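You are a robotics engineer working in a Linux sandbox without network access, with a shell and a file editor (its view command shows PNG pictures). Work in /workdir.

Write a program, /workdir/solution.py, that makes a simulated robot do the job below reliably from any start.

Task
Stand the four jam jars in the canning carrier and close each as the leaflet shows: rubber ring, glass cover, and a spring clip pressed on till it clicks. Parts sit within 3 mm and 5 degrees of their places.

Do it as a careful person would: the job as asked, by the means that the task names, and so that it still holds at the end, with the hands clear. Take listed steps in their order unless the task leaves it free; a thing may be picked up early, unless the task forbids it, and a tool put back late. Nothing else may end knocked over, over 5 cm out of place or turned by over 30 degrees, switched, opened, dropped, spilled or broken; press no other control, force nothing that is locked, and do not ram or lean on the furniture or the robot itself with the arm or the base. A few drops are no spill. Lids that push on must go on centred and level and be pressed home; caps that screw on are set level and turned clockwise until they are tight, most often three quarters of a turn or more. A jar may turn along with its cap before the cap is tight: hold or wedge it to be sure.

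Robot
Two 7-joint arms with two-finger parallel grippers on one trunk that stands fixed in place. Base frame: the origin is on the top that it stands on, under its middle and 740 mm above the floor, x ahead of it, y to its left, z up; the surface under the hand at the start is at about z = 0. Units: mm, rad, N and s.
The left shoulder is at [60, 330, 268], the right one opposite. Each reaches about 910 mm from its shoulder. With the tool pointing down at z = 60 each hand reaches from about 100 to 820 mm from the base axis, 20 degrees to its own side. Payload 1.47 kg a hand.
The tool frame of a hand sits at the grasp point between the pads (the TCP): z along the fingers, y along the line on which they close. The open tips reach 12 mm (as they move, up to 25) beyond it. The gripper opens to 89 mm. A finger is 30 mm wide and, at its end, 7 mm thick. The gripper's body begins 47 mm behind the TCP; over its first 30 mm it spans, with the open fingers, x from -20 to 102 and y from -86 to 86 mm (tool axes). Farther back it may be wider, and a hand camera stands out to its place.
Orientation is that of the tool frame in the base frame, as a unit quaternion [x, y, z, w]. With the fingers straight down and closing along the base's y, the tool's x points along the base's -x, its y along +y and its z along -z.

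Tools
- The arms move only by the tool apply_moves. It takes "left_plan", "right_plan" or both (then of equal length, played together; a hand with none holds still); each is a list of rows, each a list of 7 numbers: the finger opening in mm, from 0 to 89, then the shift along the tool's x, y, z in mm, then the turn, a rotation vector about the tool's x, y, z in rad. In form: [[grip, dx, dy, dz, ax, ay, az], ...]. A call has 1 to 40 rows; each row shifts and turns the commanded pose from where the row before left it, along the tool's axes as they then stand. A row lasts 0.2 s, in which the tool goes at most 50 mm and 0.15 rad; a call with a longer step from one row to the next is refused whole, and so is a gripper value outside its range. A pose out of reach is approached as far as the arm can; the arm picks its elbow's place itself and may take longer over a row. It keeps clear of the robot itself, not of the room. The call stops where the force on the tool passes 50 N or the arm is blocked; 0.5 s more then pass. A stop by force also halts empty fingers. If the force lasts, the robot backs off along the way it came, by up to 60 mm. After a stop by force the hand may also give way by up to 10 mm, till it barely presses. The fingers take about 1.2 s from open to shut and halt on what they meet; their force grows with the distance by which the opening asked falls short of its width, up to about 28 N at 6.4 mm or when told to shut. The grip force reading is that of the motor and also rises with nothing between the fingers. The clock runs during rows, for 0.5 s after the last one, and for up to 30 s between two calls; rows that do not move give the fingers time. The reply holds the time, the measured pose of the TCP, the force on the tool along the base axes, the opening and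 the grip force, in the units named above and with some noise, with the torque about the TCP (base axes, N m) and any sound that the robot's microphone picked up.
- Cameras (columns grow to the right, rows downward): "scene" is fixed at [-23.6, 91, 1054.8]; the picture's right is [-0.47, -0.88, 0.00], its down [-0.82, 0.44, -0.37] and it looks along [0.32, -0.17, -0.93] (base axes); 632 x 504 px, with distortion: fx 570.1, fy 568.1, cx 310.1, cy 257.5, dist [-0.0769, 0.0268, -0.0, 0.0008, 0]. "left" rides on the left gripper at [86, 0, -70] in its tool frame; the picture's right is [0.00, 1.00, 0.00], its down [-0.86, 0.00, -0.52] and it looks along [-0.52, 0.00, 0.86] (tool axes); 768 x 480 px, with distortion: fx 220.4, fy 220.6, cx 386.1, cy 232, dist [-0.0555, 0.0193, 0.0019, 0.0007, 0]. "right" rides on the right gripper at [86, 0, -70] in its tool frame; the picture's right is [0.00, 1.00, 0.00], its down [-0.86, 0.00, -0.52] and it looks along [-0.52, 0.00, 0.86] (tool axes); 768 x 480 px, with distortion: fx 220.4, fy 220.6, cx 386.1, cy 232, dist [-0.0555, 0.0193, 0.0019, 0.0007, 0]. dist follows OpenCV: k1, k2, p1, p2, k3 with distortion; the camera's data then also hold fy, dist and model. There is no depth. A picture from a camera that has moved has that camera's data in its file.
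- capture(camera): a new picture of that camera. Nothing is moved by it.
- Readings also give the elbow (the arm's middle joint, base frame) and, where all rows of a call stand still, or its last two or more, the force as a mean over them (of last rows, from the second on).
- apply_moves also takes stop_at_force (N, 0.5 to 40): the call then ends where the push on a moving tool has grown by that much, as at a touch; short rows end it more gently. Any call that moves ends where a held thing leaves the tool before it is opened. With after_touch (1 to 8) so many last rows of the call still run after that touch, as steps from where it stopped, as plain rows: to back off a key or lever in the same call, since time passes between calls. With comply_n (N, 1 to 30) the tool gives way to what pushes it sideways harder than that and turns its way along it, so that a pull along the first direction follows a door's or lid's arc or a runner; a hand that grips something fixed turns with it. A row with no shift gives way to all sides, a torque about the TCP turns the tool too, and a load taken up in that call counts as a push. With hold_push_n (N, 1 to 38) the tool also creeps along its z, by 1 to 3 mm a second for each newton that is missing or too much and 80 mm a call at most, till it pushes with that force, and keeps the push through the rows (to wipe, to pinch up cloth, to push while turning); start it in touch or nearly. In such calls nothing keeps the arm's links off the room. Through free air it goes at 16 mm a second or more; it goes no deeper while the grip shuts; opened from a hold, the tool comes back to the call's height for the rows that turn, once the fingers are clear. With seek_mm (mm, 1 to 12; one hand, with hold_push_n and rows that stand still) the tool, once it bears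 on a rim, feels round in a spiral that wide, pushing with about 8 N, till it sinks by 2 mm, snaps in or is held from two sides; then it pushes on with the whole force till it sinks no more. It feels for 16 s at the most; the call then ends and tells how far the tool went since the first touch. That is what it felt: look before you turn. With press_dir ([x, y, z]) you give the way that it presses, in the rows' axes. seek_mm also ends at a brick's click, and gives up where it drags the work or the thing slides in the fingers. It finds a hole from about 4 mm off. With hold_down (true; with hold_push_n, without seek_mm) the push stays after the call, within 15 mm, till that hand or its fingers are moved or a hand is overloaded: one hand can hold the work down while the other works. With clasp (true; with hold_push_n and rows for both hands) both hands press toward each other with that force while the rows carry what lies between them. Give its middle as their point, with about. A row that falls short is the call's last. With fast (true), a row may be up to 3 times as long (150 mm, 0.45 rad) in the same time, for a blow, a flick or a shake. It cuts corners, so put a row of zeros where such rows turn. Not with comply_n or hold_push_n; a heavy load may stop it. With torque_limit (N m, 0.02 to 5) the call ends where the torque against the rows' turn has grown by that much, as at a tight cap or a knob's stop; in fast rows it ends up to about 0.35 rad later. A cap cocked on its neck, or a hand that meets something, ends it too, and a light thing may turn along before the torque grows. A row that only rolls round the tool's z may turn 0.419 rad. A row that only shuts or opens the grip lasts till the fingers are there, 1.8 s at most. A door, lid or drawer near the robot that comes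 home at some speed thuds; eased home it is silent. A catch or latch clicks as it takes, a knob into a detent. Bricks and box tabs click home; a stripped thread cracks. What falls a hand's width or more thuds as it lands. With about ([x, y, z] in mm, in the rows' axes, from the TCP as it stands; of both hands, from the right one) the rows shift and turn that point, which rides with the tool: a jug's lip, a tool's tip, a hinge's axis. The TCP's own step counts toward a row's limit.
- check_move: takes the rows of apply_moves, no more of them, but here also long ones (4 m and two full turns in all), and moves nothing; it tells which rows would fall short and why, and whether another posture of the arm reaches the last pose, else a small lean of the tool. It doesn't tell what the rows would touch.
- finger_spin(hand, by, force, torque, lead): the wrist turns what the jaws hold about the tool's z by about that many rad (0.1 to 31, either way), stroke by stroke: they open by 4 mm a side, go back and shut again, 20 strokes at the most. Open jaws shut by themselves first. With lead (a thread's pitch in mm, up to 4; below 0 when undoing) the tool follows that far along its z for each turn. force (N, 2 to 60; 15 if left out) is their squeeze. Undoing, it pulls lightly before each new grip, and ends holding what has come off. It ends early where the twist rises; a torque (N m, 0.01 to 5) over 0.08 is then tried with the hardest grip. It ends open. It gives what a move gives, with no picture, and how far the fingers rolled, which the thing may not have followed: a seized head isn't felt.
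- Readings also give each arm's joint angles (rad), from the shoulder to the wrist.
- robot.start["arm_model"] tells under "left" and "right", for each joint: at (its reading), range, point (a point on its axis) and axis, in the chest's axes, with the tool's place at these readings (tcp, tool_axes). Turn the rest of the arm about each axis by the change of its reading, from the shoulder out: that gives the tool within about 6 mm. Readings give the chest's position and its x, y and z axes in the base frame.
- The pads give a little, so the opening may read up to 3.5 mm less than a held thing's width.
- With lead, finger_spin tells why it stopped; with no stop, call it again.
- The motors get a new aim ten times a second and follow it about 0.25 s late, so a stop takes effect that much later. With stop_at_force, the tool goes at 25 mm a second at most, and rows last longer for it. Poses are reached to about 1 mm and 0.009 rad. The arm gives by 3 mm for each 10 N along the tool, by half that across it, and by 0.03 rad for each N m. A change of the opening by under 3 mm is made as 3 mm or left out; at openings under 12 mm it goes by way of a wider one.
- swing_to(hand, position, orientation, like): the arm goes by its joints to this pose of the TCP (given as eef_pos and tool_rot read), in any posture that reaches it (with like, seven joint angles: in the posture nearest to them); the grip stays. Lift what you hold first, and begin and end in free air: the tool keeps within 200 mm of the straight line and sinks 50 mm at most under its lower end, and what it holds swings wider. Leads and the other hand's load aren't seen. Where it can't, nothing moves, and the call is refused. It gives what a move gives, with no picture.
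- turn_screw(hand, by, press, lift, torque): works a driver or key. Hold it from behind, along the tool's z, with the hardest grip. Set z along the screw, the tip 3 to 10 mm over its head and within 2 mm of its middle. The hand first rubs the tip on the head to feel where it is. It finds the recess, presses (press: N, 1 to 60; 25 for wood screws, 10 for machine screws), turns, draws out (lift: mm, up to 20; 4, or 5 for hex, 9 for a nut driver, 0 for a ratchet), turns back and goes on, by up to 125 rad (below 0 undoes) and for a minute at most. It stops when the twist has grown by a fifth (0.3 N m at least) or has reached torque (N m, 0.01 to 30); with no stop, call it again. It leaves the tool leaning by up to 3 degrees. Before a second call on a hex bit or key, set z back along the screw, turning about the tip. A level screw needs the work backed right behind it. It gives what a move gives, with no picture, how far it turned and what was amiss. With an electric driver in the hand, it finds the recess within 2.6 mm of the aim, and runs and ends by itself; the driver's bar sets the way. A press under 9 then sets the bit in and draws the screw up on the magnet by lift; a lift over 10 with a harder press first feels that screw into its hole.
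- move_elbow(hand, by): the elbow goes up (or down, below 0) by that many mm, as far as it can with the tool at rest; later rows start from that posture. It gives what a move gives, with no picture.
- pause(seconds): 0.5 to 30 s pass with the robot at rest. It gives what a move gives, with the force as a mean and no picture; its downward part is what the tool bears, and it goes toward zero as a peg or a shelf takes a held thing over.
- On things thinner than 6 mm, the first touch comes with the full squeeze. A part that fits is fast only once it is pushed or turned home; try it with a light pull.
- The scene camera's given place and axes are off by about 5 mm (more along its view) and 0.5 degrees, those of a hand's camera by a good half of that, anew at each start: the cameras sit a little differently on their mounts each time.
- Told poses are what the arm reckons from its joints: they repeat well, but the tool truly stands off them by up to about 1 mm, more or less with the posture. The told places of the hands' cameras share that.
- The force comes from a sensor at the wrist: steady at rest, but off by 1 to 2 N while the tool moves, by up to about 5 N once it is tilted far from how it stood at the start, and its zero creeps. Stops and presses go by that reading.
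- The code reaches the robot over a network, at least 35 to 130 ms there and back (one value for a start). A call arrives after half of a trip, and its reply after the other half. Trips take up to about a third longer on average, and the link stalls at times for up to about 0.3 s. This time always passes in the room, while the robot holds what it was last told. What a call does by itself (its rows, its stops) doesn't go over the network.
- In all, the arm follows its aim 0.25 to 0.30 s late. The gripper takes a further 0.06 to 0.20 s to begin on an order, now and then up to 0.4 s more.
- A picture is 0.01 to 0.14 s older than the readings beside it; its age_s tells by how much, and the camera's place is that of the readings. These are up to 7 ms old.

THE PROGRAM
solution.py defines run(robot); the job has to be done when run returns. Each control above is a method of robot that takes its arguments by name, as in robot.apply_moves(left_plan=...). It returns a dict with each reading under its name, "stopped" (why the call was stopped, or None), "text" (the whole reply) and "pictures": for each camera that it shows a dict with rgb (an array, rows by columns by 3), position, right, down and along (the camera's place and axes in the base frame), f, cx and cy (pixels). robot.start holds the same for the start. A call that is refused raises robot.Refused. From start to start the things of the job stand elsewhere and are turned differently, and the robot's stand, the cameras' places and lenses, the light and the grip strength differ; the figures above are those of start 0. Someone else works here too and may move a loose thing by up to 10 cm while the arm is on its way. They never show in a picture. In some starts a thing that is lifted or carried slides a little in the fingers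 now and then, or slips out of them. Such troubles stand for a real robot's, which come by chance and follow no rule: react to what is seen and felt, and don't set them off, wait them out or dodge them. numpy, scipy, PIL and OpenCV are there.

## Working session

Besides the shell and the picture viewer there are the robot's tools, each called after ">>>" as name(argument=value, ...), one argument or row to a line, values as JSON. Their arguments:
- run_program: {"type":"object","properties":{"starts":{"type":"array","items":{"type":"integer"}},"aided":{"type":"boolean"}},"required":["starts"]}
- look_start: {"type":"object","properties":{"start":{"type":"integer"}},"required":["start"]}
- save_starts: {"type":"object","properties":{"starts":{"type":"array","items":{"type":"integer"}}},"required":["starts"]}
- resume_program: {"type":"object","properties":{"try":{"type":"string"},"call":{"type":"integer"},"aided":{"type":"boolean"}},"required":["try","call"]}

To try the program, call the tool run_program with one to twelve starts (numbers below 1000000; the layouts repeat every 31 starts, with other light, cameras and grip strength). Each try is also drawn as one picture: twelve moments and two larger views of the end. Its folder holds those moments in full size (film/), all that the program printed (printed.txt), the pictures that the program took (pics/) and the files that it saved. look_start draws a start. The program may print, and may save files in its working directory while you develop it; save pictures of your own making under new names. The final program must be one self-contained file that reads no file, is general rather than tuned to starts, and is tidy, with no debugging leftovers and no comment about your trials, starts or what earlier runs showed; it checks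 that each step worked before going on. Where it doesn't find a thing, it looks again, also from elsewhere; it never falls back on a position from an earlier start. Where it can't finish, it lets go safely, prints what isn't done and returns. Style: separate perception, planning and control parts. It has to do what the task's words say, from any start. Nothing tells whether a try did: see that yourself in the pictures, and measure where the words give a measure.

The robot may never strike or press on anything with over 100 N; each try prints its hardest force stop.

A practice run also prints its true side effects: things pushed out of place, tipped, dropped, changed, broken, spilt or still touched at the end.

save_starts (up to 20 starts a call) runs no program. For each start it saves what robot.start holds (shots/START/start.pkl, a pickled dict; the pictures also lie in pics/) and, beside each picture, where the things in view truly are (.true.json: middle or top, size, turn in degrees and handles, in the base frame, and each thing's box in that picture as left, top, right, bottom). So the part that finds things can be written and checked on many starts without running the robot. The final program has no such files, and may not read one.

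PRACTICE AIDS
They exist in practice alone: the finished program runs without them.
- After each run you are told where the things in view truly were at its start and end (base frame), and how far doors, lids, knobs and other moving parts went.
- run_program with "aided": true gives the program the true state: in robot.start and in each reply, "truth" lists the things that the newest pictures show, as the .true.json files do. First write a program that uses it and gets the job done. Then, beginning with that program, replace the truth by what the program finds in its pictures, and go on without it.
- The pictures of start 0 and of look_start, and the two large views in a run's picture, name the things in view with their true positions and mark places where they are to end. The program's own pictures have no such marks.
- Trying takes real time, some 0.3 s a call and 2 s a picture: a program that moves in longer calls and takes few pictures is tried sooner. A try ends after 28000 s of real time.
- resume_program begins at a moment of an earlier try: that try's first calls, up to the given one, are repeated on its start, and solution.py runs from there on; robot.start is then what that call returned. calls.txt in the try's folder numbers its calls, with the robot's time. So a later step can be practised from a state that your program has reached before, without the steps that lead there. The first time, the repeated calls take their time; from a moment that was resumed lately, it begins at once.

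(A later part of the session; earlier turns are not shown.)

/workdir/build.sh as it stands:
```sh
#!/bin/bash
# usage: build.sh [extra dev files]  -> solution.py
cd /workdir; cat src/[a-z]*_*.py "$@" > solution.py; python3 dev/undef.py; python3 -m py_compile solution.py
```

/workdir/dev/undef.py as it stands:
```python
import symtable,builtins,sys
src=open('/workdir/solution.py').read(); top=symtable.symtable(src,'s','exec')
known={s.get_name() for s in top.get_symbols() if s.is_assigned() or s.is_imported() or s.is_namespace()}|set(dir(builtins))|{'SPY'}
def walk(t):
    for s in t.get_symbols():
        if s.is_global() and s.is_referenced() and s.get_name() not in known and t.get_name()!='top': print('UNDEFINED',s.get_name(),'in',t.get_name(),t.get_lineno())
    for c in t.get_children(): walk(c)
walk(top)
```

```bash
cd /workdir; cat src/e_planning.py
```

```text
# ======================================================================================
# Planning
# ======================================================================================

TRANSIT_MARGIN = 15


class World:
    """What is known to stand on the bench, and how far a ball is from it."""

    def __init__(self):
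        self.room = None
        self.carrier = None
        self.rack = []
        self.loose = []
        self.stacks = [[] for _ in POCKETS]
        self.on_bench = []  # spots that are known to lie on the bench
        self.tab_turn = 90

    def missing(self, kind):
        """How many places in the carrier still lack a part of this kind."""
        return sum(len(stack) <= STEPS.index(kind) for stack in self.stacks)

    def step(self):
        """The kind of part whose turn it is, or None when all are in their places."""
        return next(filter(self.missing, STEPS), None)

    def unseen(self, kind):
        """How many parts of this kind are neither in the carrier nor known to lie on the bench."""
        return self.missing(kind) - sum(part.kind.name == kind.name for part in self.loose)

    def remoteness(self, spots):
        """How far spots lie outside the part of the bench on which things have been seen."""
        sides = ConvexHull(self.on_bench).equations
        return np.maximum(0, (spots @ sides[:, :2].T + sides[:, 2]).max(-1))

    def after(self, step):
        """The world as it will be when the steps up to this one are done, without the loose parts."""
        later = copy.copy(self)
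        later.loose, later.stacks = [], [[] for _ in POCKETS]
        for kind, stack in itertools.product(STEPS[:STEPS.index(step) + 1], later.stacks):
            stack.append(later.seat(stack, kind))
        return later

    def seat(self, stack, kind):
        """The place of a part: clips run from handle to handle, and all tabs point to one side of that."""
        pocket = self.carrier.pose @ shift(*POCKETS[[own is stack for own in self.stacks].index(True)])
        spot = (stack[-1].pose if stack else pocket)[:2, 3]
        if kind is not RING:  # a ring has to follow its jar; other parts do not let the play of those under them add up
            spot = (spot + pocket[:2, 3]) / 2
        return Thing(kind, shift(*spot, kind.seat) @ spin(heading(pocket) + self.tab_turn), stack=stack)

    def open_places(self, kind):
        return [self.seat(stack, kind) for stack in self.stacks if len(stack) == STEPS.index(kind)]

    def work_for(self, kind):
        """The parts of this kind that are to be moved next, and the places that they may go to."""
        parts = [part for part in self.loose if part.kind.name == kind.name]
        for part in parts:
            if part.stack is not None:
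                return [part], [self.seat(part.stack, kind)]
        seats = self.open_places(kind)
        # A ring whose tab points at the next jar goes on before that jar's own ring is in the fingers' way.
        inward = [seat for seat in seats if apart(seat.pose @ shift(-42), self.carrier.pose) < 60]
        return parts, inward if kind is RING and inward else seats

    def load(self):
        """Balls that wrap what stands in the carrier."""
        return np.vstack([NO_BALLS] + [placed_balls(part.pose, part.kind.bulk) for part in sum(self.stacks, [])])

    def move_carrier(self, pose):
        for part in sum(self.stacks, []):
            part.pose = pose @ inv(self.carrier.pose) @ part.pose
        self.carrier.pose = pose

    def things(self):
        return [self.carrier] * (self.carrier is not None) + self.rack + self.loose + sum(self.stacks, [])

    def posts(self, without=()):
        posts = [np.zeros((0, 4))]
        for thing in self.things():
            if thing not in without:
                own = np.array(thing.kind.posts, float)
                placed = carry(thing.pose, own[:, [0, 1, 3]])
                posts.append(np.c_[placed[:, :2], own[:, 2], placed[:, 2]])
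        return np.vstack(posts)

    def gaps(self, balls, without=()):
        """For each set of balls, its least distance from the things and the room."""
        gaps = np.full(balls.shape[:2], np.inf) if self.room is None else self.room.gaps(balls) - 5
        low = balls[..., 2] - balls[..., 3] < 150
        posts, near = self.posts(without), balls[low]
        if len(posts) and len(near):
            beside = np.hypot(near[:, :1] - posts[:, 0], near[:, 1:2] - posts[:, 1]) - posts[:, 2]
            above = near[:, 2:3] - posts[:, 3]
            distance = np.where((beside > 0) & (above > 0), np.hypot(beside, above), np.maximum(beside, above))
            gaps[low] = np.minimum(gaps[low], distance.min(1) - near[:, 3])
        return gaps.min(1)


def load_balls(kind, hold):
    """The balls of a held part, if any, in the tool's frame."""
    return NO_BALLS if kind is None else placed_balls(inv(hold), kind.bulk)


@dataclass
class Visit:
    """The hand stops over a thing or a place and goes straight down to it."""
    target: Thing
    pose: np.ndarray  # the part's pose, turned as the hand needs it
    hover: np.ndarray
    posture: np.ndarray
    cost: float


@dataclass
class Move:
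    hand: str
    grip: Grip
    pick: Visit
    place: Visit
    cost: float


def cheapest(options):
    return min((option for option in options if option is not None), key=lambda option: option.cost, default=None)


def shortest_path(nodes, is_free):
    """The numbers of the nodes on the shortest way from the first to the second, or None."""
    queue, done = [(0.0, 0.0, [0])], set()
    while queue:
        _, length, path = heapq.heappop(queue)
        if path[-1] in done or (len(path) > 1 and not is_free(*path[-2:])):
            continue
        if path[-1] == 1:
            return path
        done.add(path[-1])
        lengths = length + 0.3 + np.linalg.norm(nodes - nodes[path[-1]], axis=1)
        for node in set(range(len(nodes))) - done:
            heapq.heappush(queue, (lengths[node] + np.linalg.norm(nodes[node] - nodes[1]), lengths[node], path + [node]))
    return None


class Planner:
    """Chooses hands, grips and ways. One arm works at a time while the other is parked."""

    def __init__(self, start, world):
        self.world = world
        self.chains = {hand: Chain(start, hand) for hand in HANDS}
        self.keep_out = np.vstack([chain.keep_out() for chain in self.chains.values()])
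        self.shunned = []
        self.working = None
        self.parking, self.resting = {}, {}
        for hand, chain in self.chains.items():
            # Turned inward, a parked arm takes its shoulder's motor out of the other hand's way.
            inward = -55 * np.sign(chain.shoulder[1])
            pose = shift(*chain.shoulder[:2], 590) @ spin(inward) @ shift(220) @ spin(-inward) @ DOWNWARD
            self.parking[hand] = pose, chain.solve(pose[None])[0][0]
            self.rest(hand, np.array(start[f"{hand}_joint angles"]))
            world.on_bench.append(chain.shoulder[:2])
        world.room = Fence(np.vstack(list(self.resting.values())))

    def rest(self, hand, posture):
        """Notes how an arm stands while the other one works."""
        chain = self.chains[hand]
        tool, points, axes = chain.forward(posture[None])
        self.resting[hand] = np.vstack([chain.link_balls(points, axes)[0], chain.column_balls(),
                                        placed_balls(tool[0], hand_balls(80))])

    def robot_balls(self, hand, posture, tool, opening):
        """The balls of the whole robot while this hand works."""
        chain = self.chains[hand]
        return np.vstack([chain.link_balls(*chain.forward(posture[None])[1:])[0], chain.column_balls(),
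                          placed_balls(tool, hand_balls(opening)), self.resting[other(hand)], POLE])

    def leeway(self, hand, postures, opening):
        """For each posture, how much nearer to the columns the arm would let itself come; it reckons with a slim hand."""
        chain = self.chains[hand]
        tool, points, axes = chain.forward(postures)
        return np.minimum(ball_gaps(placed_balls(tool, hand_balls(opening) * [1, 1, 1, 0.6]), self.keep_out),
                          ball_gaps(chain.link_balls(points, axes)[:, 7:], chain.column_balls()) - 17)

    def gaps(self, hand, postures, opening, load=NO_BALLS, without=(), on_bench=False):
        """For each posture, the least distance of arm, hand and load from anything else."""
        chain, balls = self.chains[hand], np.vstack([hand_balls(opening), load])
        tool, points, axes = chain.forward(postures)
        own, links = placed_balls(tool, balls), chain.link_balls(points, axes)
        body = np.concatenate([own, links], 1)
        over_bench = own[..., 2] - own[..., 3] + np.where(on_bench & (balls[:, 3] < 10), TRANSIT_MARGIN, 0)
        return np.min([self.world.gaps(body, without), over_bench.min(1), self.leeway(hand, postures, opening),
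                       ball_gaps(body, np.vstack([POLE, self.resting[other(hand)]])) - 5,
                       ball_gaps(own, chain.column_balls()), ball_gaps(own, links[:, :4])], 0)

    def shun(self, hand, pose):
        """Rules out a pose that has not worked out, and those near it."""
        self.shunned.append((hand, pose))

    def effort(self, hand, poses, postures, gaps, opening):
        effort = (np.abs(postures) @ [0, 0, 1.5, 0, 0.5, 0, 0.3] + 4 * np.maximum(0, 1 - postures[:, 3])
                  + 3 * np.maximum(0, np.abs(postures[:, 6]) - 2.6)
                  + np.maximum(0, 25 - gaps) / 8 + np.maximum(0, 4 - gaps)
                  + np.maximum(0, 28 - self.leeway(hand, postures, opening)) / 3)
        for pose in (pose for shunning, pose in self.shunned if shunning == hand):
            unlike = np.abs(poses - pose)
            effort[(unlike[:, :3, :3].max((1, 2)) < 0.2) & (unlike[:, :3, 3].max(1) < 25)] = np.inf
        return effort

    def viewpoint(self, hand, poses, opening):
        """One of the poses that the hand can go to, the earlier the better, and its posture; or None."""
        postures, good = self.chains[hand].solve(poses)
        gaps = self.gaps(hand, postures, opening)
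        effort = np.where(good & (gaps > TRANSIT_MARGIN), self.effort(hand, poses, postures, gaps, opening), np.inf)
        best = (effort + np.arange(len(poses))).argmin()
        return (poses[best], postures[best]) if np.isfinite(effort[best]) else None

    def vantages(self, hand, spot, height, turn):
        """Poses for a look at a spot from near by; the turn counts from the way that the arm points."""
        shoulder = self.chains[hand].shoulder[:2]
        distance, bearing = np.linalg.norm(spot - shoulder), np.degrees(np.arctan2(*(spot - shoulder)[::-1]))
        return np.array([shift(*shoulder, height) @ spin(bearing) @ shift(out) @ spin(turn + more) @ shift(-45) @ DOWNWARD
                         for more in (0, -0.3 * turn) for out in
                         np.clip(distance, 330, 640) - np.sign(distance - 400) * np.array([0, 50, 100, 150])])

    def hand_for(self, spot):
        """The hand that can best have a look at a spot."""
        return min(HANDS, key=lambda hand: abs(np.linalg.norm(spot - self.chains[hand].shoulder[:2]) - 430)
                   + 100 * (hand != self.working))

    def is_free(self, part):
        """Whether a loose part could really stand where one seems to be."""
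        ball = np.array([[[*part.middle, part.pose[2, 3] + 8, 1]]])
        body = np.vstack([POLE] + [chain.column_balls() for chain in self.chains.values()])
        reach = min(np.linalg.norm(part.middle - chain.shoulder[:2]) for chain in self.chains.values())
        return reach < 860 and self.world.gaps(ball)[0] > 3 and ball_gaps(ball, body)[0] > 20

    def visits(self, hand, targets, grip, hold):
        """For each target, the best way for this hand to get there with this grip, or None."""
        visits = [None] * len(targets)
        for index, target in enumerate(targets):
            kind, chain = target.kind, self.chains[hand]
            poses = np.array([target.pose @ spin(turn) for turn in kind.turns])
            contacts = poses @ hold
            hovers = shift(z=kind.hover) @ contacts
            wrists = contacts[:, :3, 3] - WRIST_BEHIND * contacts[:, :3, 2]
            near = ((np.linalg.norm(wrists - chain.shoulder, axis=1) < 730)
                    & (carry(contacts, grip.corners)[..., 2].min(1) > -0.5))
            if not near.any():
                continue
            low, good = chain.solve(contacts)
            good &= near
            if not good.any():
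                continue
            poses, hovers, low = poses[good], hovers[good], low[good]
            high, good = chain.solve(hovers, low)
            without = [target] + [part for part in self.world.things() if part.stack is not None
                                  and apart(part.pose, target.pose) < 20]
            stages = [(low, grip.width), (low, grip.opening), ((low + high) / 2, grip.opening)]
            if kind is RING and target.stack is not None and target not in self.world.loose:
                leaning, reached = chain.solve(poses @ dipped(0, 0) @ hold, low)
                good &= reached
                stages.append((leaning, grip.width))
            low_gaps = np.min([self.gaps(hand, *stage, without=without, on_bench=True) for stage in stages], 0)
            high_gaps = self.gaps(hand, high, grip.opening, load_balls(kind, hold), without)
            good &= (low_gaps > -grip.overlap) & (high_gaps > 3) & (np.abs(high - low).max(1) < 1.2)
            effort = np.where(good, self.effort(hand, hovers, high, np.minimum(low_gaps, high_gaps), grip.opening), np.inf)
            best = effort.argmin()
            if np.isfinite(effort[best]):
                visits[index] = Visit(target, poses[best], hovers[best], high[best], effort[best] + target.cost)
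        return visits

    def moves(self, things, places, righting=False):
        """For each thing, the best move that takes it to one of the places, or None."""
        best = [None] * len(things)
        if not things or not places:
            return best
        for grip in (RIGHTING_GRIPS if righting else GRIPS)[things[0].kind]:
            for hand in HANDS if grip.final or places[0].stack is None else ():
                wanted = [index for index, move in enumerate(best) if move is None or move.cost > grip.cost + 2]
                picks = self.visits(hand, [things[index] for index in wanted], grip, grip.hold)
                if not any(picks):
                    continue
                place = cheapest(self.visits(hand, places, grip, grip.let_go @ grip.hold))
                for index, pick in zip(wanted, picks):
                    if pick and place:
                        cost = grip.cost + pick.cost + place.cost + (hand != self.working)
                        best[index] = cheapest([best[index], Move(hand, grip, pick, place, cost)])
        return best

    def free_spots(self, count=12):
        """Bare places on the bench, spread over the part that the arms reach best."""
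        spots = np.array([(x, y) for x in range(160, 680, 15) for y in range(-660, 661, 15)], float)
        balls = np.c_[spots, np.zeros((len(spots), 2))][:, None]
        room = np.minimum(self.world.gaps(balls), 100 - 3 * self.world.remoteness(spots))
        reach = [np.abs(np.hypot(*(spots - chain.shoulder[:2]).T) - 450) for chain in self.chains.values()]
        merit = np.where(room > 55, room - 0.25 * np.min(reach, 0) - 0.05 * np.max(reach, 0), -np.inf)
        chosen = []
        while len(chosen) < count and np.isfinite(merit.max()):
            chosen.append(spots[merit.argmax()])
            merit[np.hypot(*(spots - chosen[-1]).T) < 90] = -np.inf
        return chosen

    def bench_places(self, kind):
        turns = (0,) if kind.turns == ANY_TURN else range(0, 360 // len(kind.turns), 30)
        return [Thing(kind, shift(*spot) @ spin(turn)) for spot in self.free_spots() for turn in turns]

    def stopovers(self, kind, places, righting=False):
        """Places on the bench from which a part could be taken on to one of the given places."""
        stops = self.bench_places(kind)
        onward = self.moves(stops, places, righting)
        return [replace(stop, cost=move.cost) for stop, move in zip(stops, onward) if move]

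    def way_back(self, move):
        """Where to put down the part of a move that cannot be finished: where it was, unless that was in the carrier."""
        part = move.pick.target
        places = [] if part.stack is None else self.bench_places(part.kind)
        return cheapest(self.visits(move.hand, places, move.grip, move.grip.hold)) or replace(move.pick, pose=part.pose)

    def next_move(self, things, places):
        """The next move that brings one of the things to one of the places, or nearer to it."""
        def those(kind):
            return [thing for thing in things if thing.kind is kind]

        kind, righting = places[0].kind, False
        move = cheapest(self.moves(those(kind), places))
        while things and not move:
            places = self.stopovers(kind, places, righting)
            move = (cheapest(self.moves(those(kind), places))
                    or cheapest(self.moves(those(RIGHTED_FROM.get(kind)), places, righting=True)))
            things = [thing for thing in things if thing.kind is not kind]
            kind, righting = RIGHTED_FROM.get(kind), True
        return move

    def early_move(self):
        """A move that takes a part out into the open before the filled carrier stands in the hands' way; or None."""
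        for step, part in itertools.product(STEPS[1:], self.world.loose):
            if part.kind.name == step.name:
                later = copy.copy(self)
                later.world = self.world.after(step)
                if not any(later.visits(hand, [part], grip, grip.hold)[0] for grip in GRIPS[part.kind] for hand in HANDS):
                    move = cheapest(self.moves([part], self.bench_places(part.kind)))
                    if move:
                        return move
        return None

    def pinches(self, part):
        """The grips on a part that lies any way round in which the fingers touch nothing else, the best first."""
        ways, costs = map(np.array, zip(*[
            (pitch(turn) @ roll(lean) @ spin(twist) @ shift(across, 0, depth),
             abs(across) / 6 + (10 - depth) / 2 + (abs(lean) + abs(twist)) / 6)
            for turn, across, depth in itertools.product(range(0, 360, 15), (0, -10, 10), (6, 10))
            for lean, twist in itertools.product((0, -9, 9), repeat=2)]))
        found = []
        for width, frame in ((width, frame) for width, frames in PINCHES[part.kind].items() for frame in frames):
            opening, holds = max(width + 10, 16), frame @ ways @ shift(z=-tip_reach(width))
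            x, y, z = np.moveaxis(carry(inv(holds), WIRES[part.kind]), -1, 0)
            back = tip_reach(width) + 2 - z
            in_the_way = ((np.abs(x) < FINGER_HALF_WIDTH + 2) & (back > 0)
                          & (np.abs(y) > width / 2 + 4) & (np.abs(y) < opening / 2 + 9 + 0.4 * back))
            options = np.flatnonzero(((part.pose @ holds)[:, 2, 2] < -0.5) & ~in_the_way.any(1))
            room = np.full(len(options), np.inf)
            for retreat in (0, 36, 12, 24):
                balls = placed_balls(part.pose @ holds[options] @ shift(z=-retreat), hand_balls(opening))
                room = np.min([room, self.world.gaps(balls, [part]) + 2, (balls[..., 2] - balls[..., 3]).min(1)], 0)
                options, room = options[room > 0], room[room > 0]
            lean = 1 + (part.pose @ holds[options])[:, 2, 2]
            found += [Grip(holds[option] @ spin(side), width, opening, cost, overlap=3) for side in (0, 180) for option, cost
                      in zip(options, costs[options] + np.maximum(0, 8 - room) + 6 * lean + 2 * (width < 6))]
        return sorted(found, key=lambda grip: grip.cost)

    def rescue(self, part):
        """A move that takes a part that lies any way round to the open bench, to be let go at a slant; or None."""
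        lifted = replace(part, kind=replace(part.kind, turns=(0,), hover=max(50, 140 - part.pose[2, 3])))
        places, flat = self.bench_places(part.kind), 0 if part.kind is CLIP else 2  # the axis that is to end upright
        slants = [shift(z=55) @ DOWNWARD @ tip(angle) for tip in (roll, pitch) for angle in (-35, 0, 35)]
        for grip in self.pinches(part)[:150]:
            slants.sort(key=lambda tool: -abs((tool @ inv(grip.hold))[2, flat]))
            for hand in sorted(HANDS, key=lambda hand: hand != self.working):
                pick = self.visits(hand, [lifted], grip, grip.hold)[0]
                for slant in slants if pick else ():
                    place = cheapest(self.visits(hand, places, grip, slant))
                    if place:
                        return Move(hand, grip, pick, place, grip.cost)
        return None

    def choose_tab_turn(self):
        """Either side of the carrier will do for the tabs; takes the one that the hands reach best."""
        def effort(turn):
            self.world.tab_turn = turn
            seats = [self.world.seat(stack, RING) for stack in self.world.stacks]
            moves = [cheapest(self.moves(rings, [seat])) for seat in seats]
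            visits = [cheapest(self.visits(hand, [seat], grip, grip.hold)[0]
                               for hand in HANDS for grip in GRIPS[RING] if grip.final)
                      for seat in seats]
            return sum(move.cost if move else 25 + visit.cost if visit else 200 for move, visit in zip(moves, visits))

        rings = [thing for thing in self.world.loose if thing.kind is RING]
        self.world.tab_turn = min((90, 270), key=effort)

    def vias(self, hand, start, goal, upright):
        """Two lots of postures that a way may lead through: over its ends, and scattered along it."""
        chain = self.chains[hand]
        ends = chain.forward(np.array([start, goal]))[0]
        outward = ends[:, :2, 3] - chain.shoulder[:2]
        inward = outward * (380 / np.linalg.norm(outward, axis=1, keepdims=True) - 1)
        over = [(shift(*(share * way), rise) @ pose, posture) for pose, posture, way in zip(ends, (start, goal), inward)
                for share in (0, 0.5, 1) for rise in (0, 35, 80, 150, 250) if share or rise]
        yield chain.solve(*map(np.array, zip(*over)))
        seeds, dice = np.linspace(start, goal, 60), np.random.default_rng(0)
        poses = chain.forward(seeds)[0]
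        poses[:, :2, 3] += dice.normal(0, 70, (len(seeds), 2))
        poses[:, 2, 3] = ends[:, 2, 3].min() + dice.uniform(0, 220, len(seeds))
        if upright is not None:
            poses[:, :3, :3] = Rotation.from_rotvec(np.cross(poses[:, :3, :3] @ upright, (0, 0, 1))).as_matrix() @ poses[:, :3, :3]
        yield chain.solve(poses, seeds)

    def route(self, hand, start, goal, opening, kind=None, hold=None):
        """Postures from the start to the goal between which the arm can swing freely, or None. A jar stays upright."""
        chain, nodes = self.chains[hand], np.array([start, goal])
        gaps = functools.partial(self.gaps, hand, opening=opening, load=load_balls(kind, hold))
        upright = hold[2, :3] if kind is JAR else None
        ends, end_gaps = chain.forward(nodes)[0], gaps(nodes)

        @functools.cache
        def is_free(first, second):
            a, b = nodes[first], nodes[second]
            postures = np.linspace(a, b, int(np.max(np.abs(b - a) / [.04, .04, .05, .05, .06, .06, .15])) + 3)
            tool = chain.forward(postures)[0]
            from_ends = np.linalg.norm(tool[:, None, :3, 3] - ends[:, :3, 3], axis=2)
            needed = np.minimum(TRANSIT_MARGIN, (end_gaps - 1 + 0.1 * from_ends).min(1))
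            return ((upright is None or (tool[:, 2, :3] @ upright > 0.93).all())
                    and all((gaps(postures[part]) >= needed[part]).all() for part in (slice(2, None, 6), slice(None))))

        for postures, good in self.vias(hand, start, goal, upright):
            nodes = np.vstack([nodes, postures[good & (gaps(postures) > TRANSIT_MARGIN)]])
            path = shortest_path(nodes * [1, 1, 1, 1, 0.5, 0.5, 0.3], is_free)
            if path:
                return nodes[path]
        return None

    def can_carry(self, move):
        """Whether there is a way from the one end of a move to the other; if not, both are shunned."""
        pick, place, grip = move.pick, move.place, move.grip
        if self.route(move.hand, pick.posture, place.posture, grip.width, pick.target.kind, grip.hold) is not None:
            return True
        self.shun(move.hand, pick.hover)
        self.shun(move.hand, place.hover)
        return False
```

```bash
cd /workdir; cat src/f_control.py src/a_geometry.py
```

```text
# ======================================================================================
# Control
# ======================================================================================

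# Along the tool's x and y. Looking down at a slant, the camera tends to see a place a little too far along x.
NUDGES = [(x - 0.5, y) for x, y in ((0, 0), (-1.2, 0), (1.4, 0), (-0.5, 1.2), (-0.5, -1.2), (0.7, 1.2), (0.7, -1.2),
                                    (-2.6, 0), (2.8, 0))]
SIDEWAYS_GIVE = 0.15  # of the arm, in mm for each N
TOUCH = 0.8  # the least force that the arm at rest feels for sure, in N


class Trouble(Exception):
    """A step did not go as planned; it may be tried again after a fresh look."""


class Replan(Trouble):
    """A move cannot be made as planned, but nothing on the bench has gone astray."""


class Arm:
    """The motions and readings of one arm."""

    def __init__(self, robot, hand, planner):
        self.robot, self.hand, self.planner, self.chain = robot, hand, planner, planner.chains[hand]
        self.reading = robot.start
        self.aim, self.opening = self.pose, min(self.width, 88.0)  # what arm and fingers were last told
        self.station = self.pose  # where the last swing was to go
        self.kind = self.hold = self.span = None  # what the hand holds, how, and how wide that is
        self.nudges = {}  # for each kind of part, the nudge that took the last one home
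        self.clicked = False  # whether a click has been heard since the part was taken
        self.camera = HandCamera(robot.start["pictures"][hand], self.pose)

    def _read(self, name):
        return np.array(self.reading[f"{self.hand}_{name}"], float)

    @property
    def pose(self):
        return rigid(self._read("eef_pos"), Rotation.from_quat(self._read("tool_rot")))

    @property
    def posture(self):
        return self._read("joint angles")

    @property
    def width(self):
        return float(self._read("grip_width"))

    @property
    def force(self):
        return self._read("contact_force")

    def _take(self, reading):
        """Takes in the reply to a move, and tells whether the move was stopped."""
        self.reading, stop = reading, reading["stopped"] or ""
        self.clicked |= any(sound in str(reading.get("heard")) for sound in ("snap", "click"))
        if stop:
            self.aim = self.pose
        if self.kind and ("left the tool" in stop or self.width < self.span - 6.5):
            name, self.kind, self.hold = self.kind.name, None, None
            raise Trouble(f"a {name} slipped out of the fingers")
        return bool(stop)

    def _play(self, rows, **options):
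        return any(self._take(self.robot.apply_moves(**{f"{self.hand}_plan": rows[first:first + 40]}, **options))
                   for first in range(0, len(rows), 40))

    def glide(self, goal, step=25.0, touch=None):
        """Goes straight to the goal, or until the push grows by touch; tells whether it was stopped."""
        way = inv(self.aim) @ goal
        turn = Rotation.from_matrix(way[:3, :3]).as_rotvec()
        count = int(max(np.linalg.norm(way[:3, 3]) / step, np.linalg.norm(turn) / 0.1)) + 1
        rows = [[self.opening, *Rotation.from_rotvec(-turn * row / count).apply(way[:3, 3] / count).tolist(),
                 *(turn / count).tolist()] for row in range(count)]
        self.aim = goal
        return self._play(rows, **({"stop_at_force": touch} if touch else {}))

    def feel_down(self, goal):
        """Goes down to the goal; tells whether it met something, as it has if it stops twice at the same height."""
        last = np.inf
        while self.glide(goal, 5, touch=4):
            if self.pose[2, 3] > last - 1:
                return True
            last = self.pose[2, 3]
        return False

    def descend(self, goal):
        """Goes down to a goal that should be in free air."""
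        if self.feel_down(goal) and self.pose[2, 3] > goal[2, 3] + 2.5:
            raise Trouble("the hand met something on its way down")
        if np.linalg.norm(self.pose[:3, 3] - goal[:3, 3]) > 4.5:
            self.aim = self.pose
            self.planner.shun(self.hand, self.station)
            raise Replan("the arm fell short of its goal")

    def set_down(self, goal, beyond=0, firmly=2.5):
        """Lowers a part bit by bit until it stands, or a little past the goal; gives how far over the goal it is.

        Where the part meets a slope, the hand gives way to the side.
        """
        rest, height, aside = self.force, self.aim[2, 3] - goal[2, 3], np.zeros(2)
        while self.pose[2, 3] > goal[2, 3] - beyond and height > -beyond - 4:
            *sideways, load = self.force - rest
            on_slope = np.hypot(*sideways) > max(TOUCH, load / 2)
            if load > firmly + 3 * on_slope:
                break
            aside += 2 * SIDEWAYS_GIVE * on_slope * np.array(sideways)
            height -= 1.5 if load < TOUCH else 0.3 if on_slope else 0.7
            if self.glide(shift(*aside, height) @ goal):
                raise Trouble("the hand met something on its way down")
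        return self.pose[2, 3] - goal[2, 3]

    def put_down_here(self):
        """As a last resort, lowers what is held on to whatever lies under it."""
        with contextlib.suppress(Trouble):
            if self.kind:
                self.feel_down(shift(z=-self.aim[2, 3]) @ self.aim)

    def feel_home(self, goal):
        """Puts the held part on its place, and tries a little to each side until it is home; tells whether it is."""
        kind = self.kind
        for x, y in sorted(NUDGES, key=lambda nudge: nudge != self.nudges.get(kind)):
            nudged = beside(goal, x, y)
            self.glide(shift(z=kind.rim + 3) @ nudged)
            if kind is RING:
                home = self.hook_on(nudged @ inv(self.hold))
            else:
                home = self.set_down(nudged, beyond=3) < kind.home and (kind is not CLIP or self.press())
            if home:
                self.nudges[kind] = x, y
                return True
            self.glide(shift(z=kind.rim + 3) @ nudged)
        return False

    def hook_on(self, seat):
        """Dips a ring's far side behind the jar's neck and draws it back till it touches there, which centres it.

        Then lowers its tab, and tells whether the ring has come down all round.
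        """
        def give_way(ring):
            nonlocal seat
            self.glide(seat @ ring @ self.hold)
            push = self.force - rest
            if np.hypot(*push[:2]) > TOUCH:
                seat = shift(*1.5 * SIDEWAYS_GIVE * push[:2]) @ seat
            return push @ seat[:3, :3]

        self.glide(seat @ dipped(3.5, RING.rim + 2) @ self.hold)
        self.settle()
        rest = self.force
        height = 2 + self.set_down(seat @ dipped(3.5, 1) @ self.hold, firmly=TOUCH)
        for lead in np.arange(3.5, -2, -0.75):
            if give_way(dipped(lead, height))[0] > TOUCH:
                break
        return (all(give_way(dipped(lead, height, dip))[2] < 2 * TOUCH for dip in range(12, -1, -2))
                and self.set_down(seat @ shift(lead) @ self.hold) < RING.home)

    def press(self):
        """Pushes straight down, bit by bit, as hard as it may; then eases off, and tells whether a click was heard."""
        start, spot, rest = self.aim, self.pose[:2, 3], self.force - (0, 0, 2.5)
        depth, push, aside = 0, np.zeros(3), np.zeros(2)
        while not self.clicked and depth < 36 and push[2] < 46:
            step = 2 if push[2] < 40 else 0.7
            aside *= (depth + 2 + step) / (depth + 2)
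            depth += step
            if self.glide(shift(*aside, -depth) @ start):
                break
            # Under load the arm bends away sideways, the more the harder it pushes; the aim makes up for that.
            push = self.force - rest
            aside += 0.8 * (spot - self.pose[:2, 3] + SIDEWAYS_GIVE * push[:2])
        self.glide(shift(z=self.pose[2, 3] - start[2, 3]) @ start, step=3)
        self.settle()
        return self.clicked

    def rise(self, height):
        self.glide(shift(z=height) @ self.aim, step=15)

    def settle(self):
        self._play([[self.opening, 0, 0, 0, 0, 0, 0]] * 2)

    def fingers(self, opening):
        self.opening = float(opening)
        self.settle()

    def grasp(self, kind, grip, hold):
        """Shuts the fingers; tells whether they hold something as wide as the part."""
        self.fingers(max(0, grip.width - 12))
        if abs(self.width - grip.width) < 3.5:
            self.kind, self.hold, self.span, self.clicked = kind, hold, self.width, False
        return self.kind is not None

    def release(self, opening, rise):
        self.kind = self.hold = None
        self.fingers(opening)
        self.rise(rise)

    def _swing(self, pose, posture, splits=2):
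        """One swing; one that the arm turns down is tried in halves."""
        try:
            reading = self.robot.swing_to(hand=self.hand, position=pose[:3, 3].tolist(), like=posture.tolist(),
                                          orientation=Rotation.from_matrix(pose[:3, :3]).as_quat().tolist())
        except self.robot.Refused as refusal:
            if not splits:
                raise Replan(f"the arm refused a swing ({refusal})") from refusal
            halfway = (self.posture + posture) / 2
            self._swing(self.chain.forward(halfway[None])[0][0], halfway, splits - 1)
            self._swing(pose, posture, splits - 1)
        else:
            self.aim = pose
            if self._take(reading):
                raise Trouble("the arm was stopped in a swing")

    def travel(self, pose, posture):
        """Swings to a pose along a free way."""
        self.station = pose
        route = self.planner.route(self.hand, self.posture, posture, self.width, self.kind, self.hold)
        try:
            if route is None:
                raise Replan("there is no free way for the arm")
            stations = np.vstack([np.linspace(a, b, int(np.abs(b - a)[:4].max() / 1.1) + 2)[1:]
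                                  for a, b in zip(route, route[1:])])
            for tool, station in zip([*self.chain.forward(stations)[0][:-1], pose], stations):
                self._swing(tool, station)
        except Trouble:
            self.planner.shun(self.hand, pose)
            raise
        self.settle()

    def look_from(self, poses):
        """The view from one of the poses, or None if the hand can get to none of them."""
        viewpoint = self.planner.viewpoint(self.hand, poses, self.width)
        if viewpoint is None:
            return None
        try:
            self.travel(*viewpoint)
        except Trouble:
            return None
        return self.look()

    def look_around(self, spot, height, turns):
        """Views of a spot from near by."""
        views = (self.look_from(self.planner.vantages(self.hand, spot, height, turn)) for turn in turns)
        return [view for view in views if view]

    def look(self):
        picture = self.robot.capture(camera=self.hand)["pictures"][self.hand]
        return View(picture, self.camera, self.planner.robot_balls(self.hand, self.posture, self.pose, self.width))

"""Stand four jam jars in the canning carrier and close each with ring, cover and clip.

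The file has five parts: geometry, the robot's body, perception, planning and control.
Lengths are in mm; angles are in degrees, except for those of the joints.
"""
import contextlib
import copy
import functools
import heapq
import itertools
from dataclasses import dataclass, field, replace

import cv2
import numpy as np
from scipy import ndimage
from scipy.optimize import least_squares
from scipy.spatial import ConvexHull, cKDTree
from scipy.spatial.transform import Rotation

# ======================================================================================
# Geometry: poses are 4 x 4 matrices; a part's frame lies in the middle of its underside
# ======================================================================================

inv = np.linalg.inv


def shift(x=0.0, y=0.0, z=0.0):
    pose = np.eye(4)
    pose[:3, 3] = x, y, z
    return pose


def _turn(degrees, i, j):
    c, s = np.cos(np.radians(degrees)), np.sin(np.radians(degrees))
    pose = np.eye(4)
    pose[i, i], pose[i, j], pose[j, i], pose[j, j] = c, -s, s, c
    return pose


def roll(degrees):
    return _turn(degrees, 1, 2)


def pitch(degrees):
    return _turn(degrees, 2, 0)


def spin(degrees):
    return _turn(degrees, 0, 1)


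def rigid(position, rotation):
    pose = shift(*position)
    pose[:3, :3] = rotation.as_matrix()
    return pose


def carry(pose, points):
    """Points given in the frame of a pose, or of each of several, in the outer frame."""
    return np.asarray(points, float) @ np.swapaxes(pose[..., :3, :3], -1, -2) + pose[..., None, :3, 3]


def heading(pose):
    return np.degrees(np.arctan2(pose[1, 0], pose[0, 0]))


def wrap(degrees, period=360):
    return (degrees + period / 2) % period - period / 2


def apart(a, b):
    """Distance between two poses as seen from above."""
    return float(np.hypot(*(a[:2, 3] - b[:2, 3])))


def misfit(a, b):
    """How far two upright poses are apart, and by how much their headings differ."""
    return apart(a, b), abs(wrap(heading(a) - heading(b)))


def beside(pose, x, y=0.0):
    """A pose moved on the level along its own x and y."""
    return shift(*spin(heading(pose))[:2, :2] @ (x, y)) @ pose


def circle(radius, z, count=72):
    angles = np.linspace(0, 2 * np.pi, count, endpoint=False)
    return np.c_[radius * np.cos(angles), radius * np.sin(angles), np.full(count, z)]


def along(corners, spacing=1.5):
    """Points spread along a line through the corners, and the line's direction at each."""
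    corners = np.array(corners, float)
    points, directions = [], []
    for a, b in zip(corners, corners[1:]):
        count = max(1, round(np.linalg.norm(b - a) / spacing))
        points += [a + (b - a) * (index + 0.5) / count for index in range(count)]
        directions += [(b - a) / np.linalg.norm(b - a)] * count
    return np.array(points), np.array(directions)


def balls_at(centres, radius):
    return np.c_[centres, np.full(len(centres), radius)]


def placed_balls(poses, balls):
    balls = np.asarray(balls, float)
    centres = carry(poses, balls[:, :3])
    return np.concatenate([centres, np.broadcast_to(balls[:, 3:], centres.shape[:-1] + (1,))], -1)


def ball_gaps(balls, others):
    """For each set of balls, its least distance from the other balls."""
    a, b = balls.astype(np.float32), np.swapaxes(others, -1, -2).astype(np.float32)
    squares = ((a[..., :3] ** 2).sum(-1, keepdims=True) + (b[..., :3, :] ** 2).sum(-2, keepdims=True)
               - 2 * a[..., :3] @ b[..., :3, :])
    return (np.sqrt(np.maximum(squares, 0)) - a[..., 3:] - b[..., 3:, :]).min((1, 2))


NO_BALLS = np.zeros((0, 4))
DOWNWARD = roll(180)  # fingers straight down, camera on the side of +x
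```

```bash
cd /workdir; rm -rf /tmp/src_031; cp -r src /tmp/src_031; ./build.sh; cp solution.py /tmp/before_wrap.py; grep -n '.\{121,\}' src/*.py
```

```text
src/b_body.py:114:        return np.array([[x, y, z, np.interp(z, (60, 120, 240, top), (83, 73, 72, 66))] for z in np.arange(20, top, 15)])
src/c_parts.py:82:            seat=63, rim=25, home=12, hover=75, bulk=balls_at(along(CLIP_PROFILE, 9)[0], 7))  # on its legs, at +y and -y
src/c_parts.py:154:    LYING_CLIP: [make_grip((-21, 0, 1.5), tilt, 61, 76, depth=0, across=-FINGER_HALF_WIDTH, cost=cost, let_go=inv(CLIP_LAID))
src/c_parts.py:169:    CLIP: {3: [shift(0, y, z) for y in (-29.2, 29.2) for z in (8, 18)] + [shift(0, y, 26.3) @ roll(90) for y in (-20, 20)],
src/d1_views.py:64:        centres, radii = carry(inv(self.pose), balls[:, :3]).astype(np.float32), (1.1 * balls[:, 3] + 1).astype(np.float32)
src/d2_detect.py:45:        sides.append((np.vstack([points + (x, 0) for x in (-3, 0, 3)]), np.vstack([points + (x, 0) for x in (-17, 17)])))
src/d2_detect.py:95:        scores = np.array([np.min([cv2.filter2D(image, -1, self.kernel(on, around, turn)) for on, around in mark.sides], 0)
src/d2_detect.py:100:            found.append((shift(*self.grid[cell], base) @ spin(mark.turns[scores[(slice(None), *cell)].argmax()]), best[cell]))
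src/d3_outline.py:81:# In the carrier, a pocket hides the foot of a jar, the jar's dark neck stands in the ring, and the ring shows through the cover.
src/d3_outline.py:115:        inner, outer = (lookup(self.image, self.view.project(carry(poses, spots))) for spots in (self.inner, self.outer))
src/d5_things.py:37:    """The pose and fit of a part that may also lie on something or lean; only a clearly better fit is a sign of that."""
src/d5_things.py:146:               for holes in (search_carrier(view, guess, 22, range(-30, 30)) for view in views) for turn in (0, 60, -60)]
src/d6_strays.py:21:        without_holes = cv2.morphologyEx(blur(view.brightness, 0.7), cv2.MORPH_CLOSE, cv2.getStructuringElement(cv2.MORPH_ELLIPSE, (7, 7)))
src/d6_strays.py:57:        for keep, stride, evidence in ((1500, 3, coarse), (300, 1.5, coarse), (100, 1, self.evidence), (10, 0.4, self.evidence)):
src/d6_strays.py:60:                steps = stride * dice.normal(size=(keep * 12, 6)) * [1, 1, 1, 2, 2, 2] * (np.arange(keep * 12) % 12 > 0)[:, None]
src/e_planning.py:142:            heapq.heappush(queue, (lengths[node] + np.linalg.norm(nodes[node] - nodes[1]), lengths[node], path + [node]))
src/e_planning.py:179:        """For each posture, how much nearer to the columns the arm would let itself come; it reckons with a slim hand."""
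src/e_planning.py:222:        return np.array([shift(*shoulder, height) @ spin(bearing) @ shift(out) @ spin(turn + more) @ shift(-45) @ DOWNWARD
src/e_planning.py:267:            effort = np.where(good, self.effort(hand, hovers, high, np.minimum(low_gaps, high_gaps), grip.opening), np.inf)
src/e_planning.py:315:        """Where to put down the part of a move that cannot be finished: where it was, unless that was in the carrier."""
src/e_planning.py:341:                if not any(later.visits(hand, [part], grip, grip.hold)[0] for grip in GRIPS[part.kind] for hand in HANDS):
src/e_planning.py:368:            found += [Grip(holds[option] @ spin(side), width, opening, cost, overlap=3) for side in (0, 180) for option, cost
src/e_planning.py:415:            poses[:, :3, :3] = Rotation.from_rotvec(np.cross(poses[:, :3, :3] @ upright, (0, 0, 1))).as_matrix() @ poses[:, :3, :3]
src/g_job.py:85:        """Finds all loose parts anew; a missing one is looked for in the carrier, then from nearer by and farther off."""
src/g_job.py:290:        """Tries to get a part that no usual grip can take out on to the open bench; tells whether there was a way to try."""
src/g_job.py:410:        missing = ", ".join(f"{job.world.missing(kind)} of the {kind.name}s" for kind in STEPS if job.world.missing(kind))
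```

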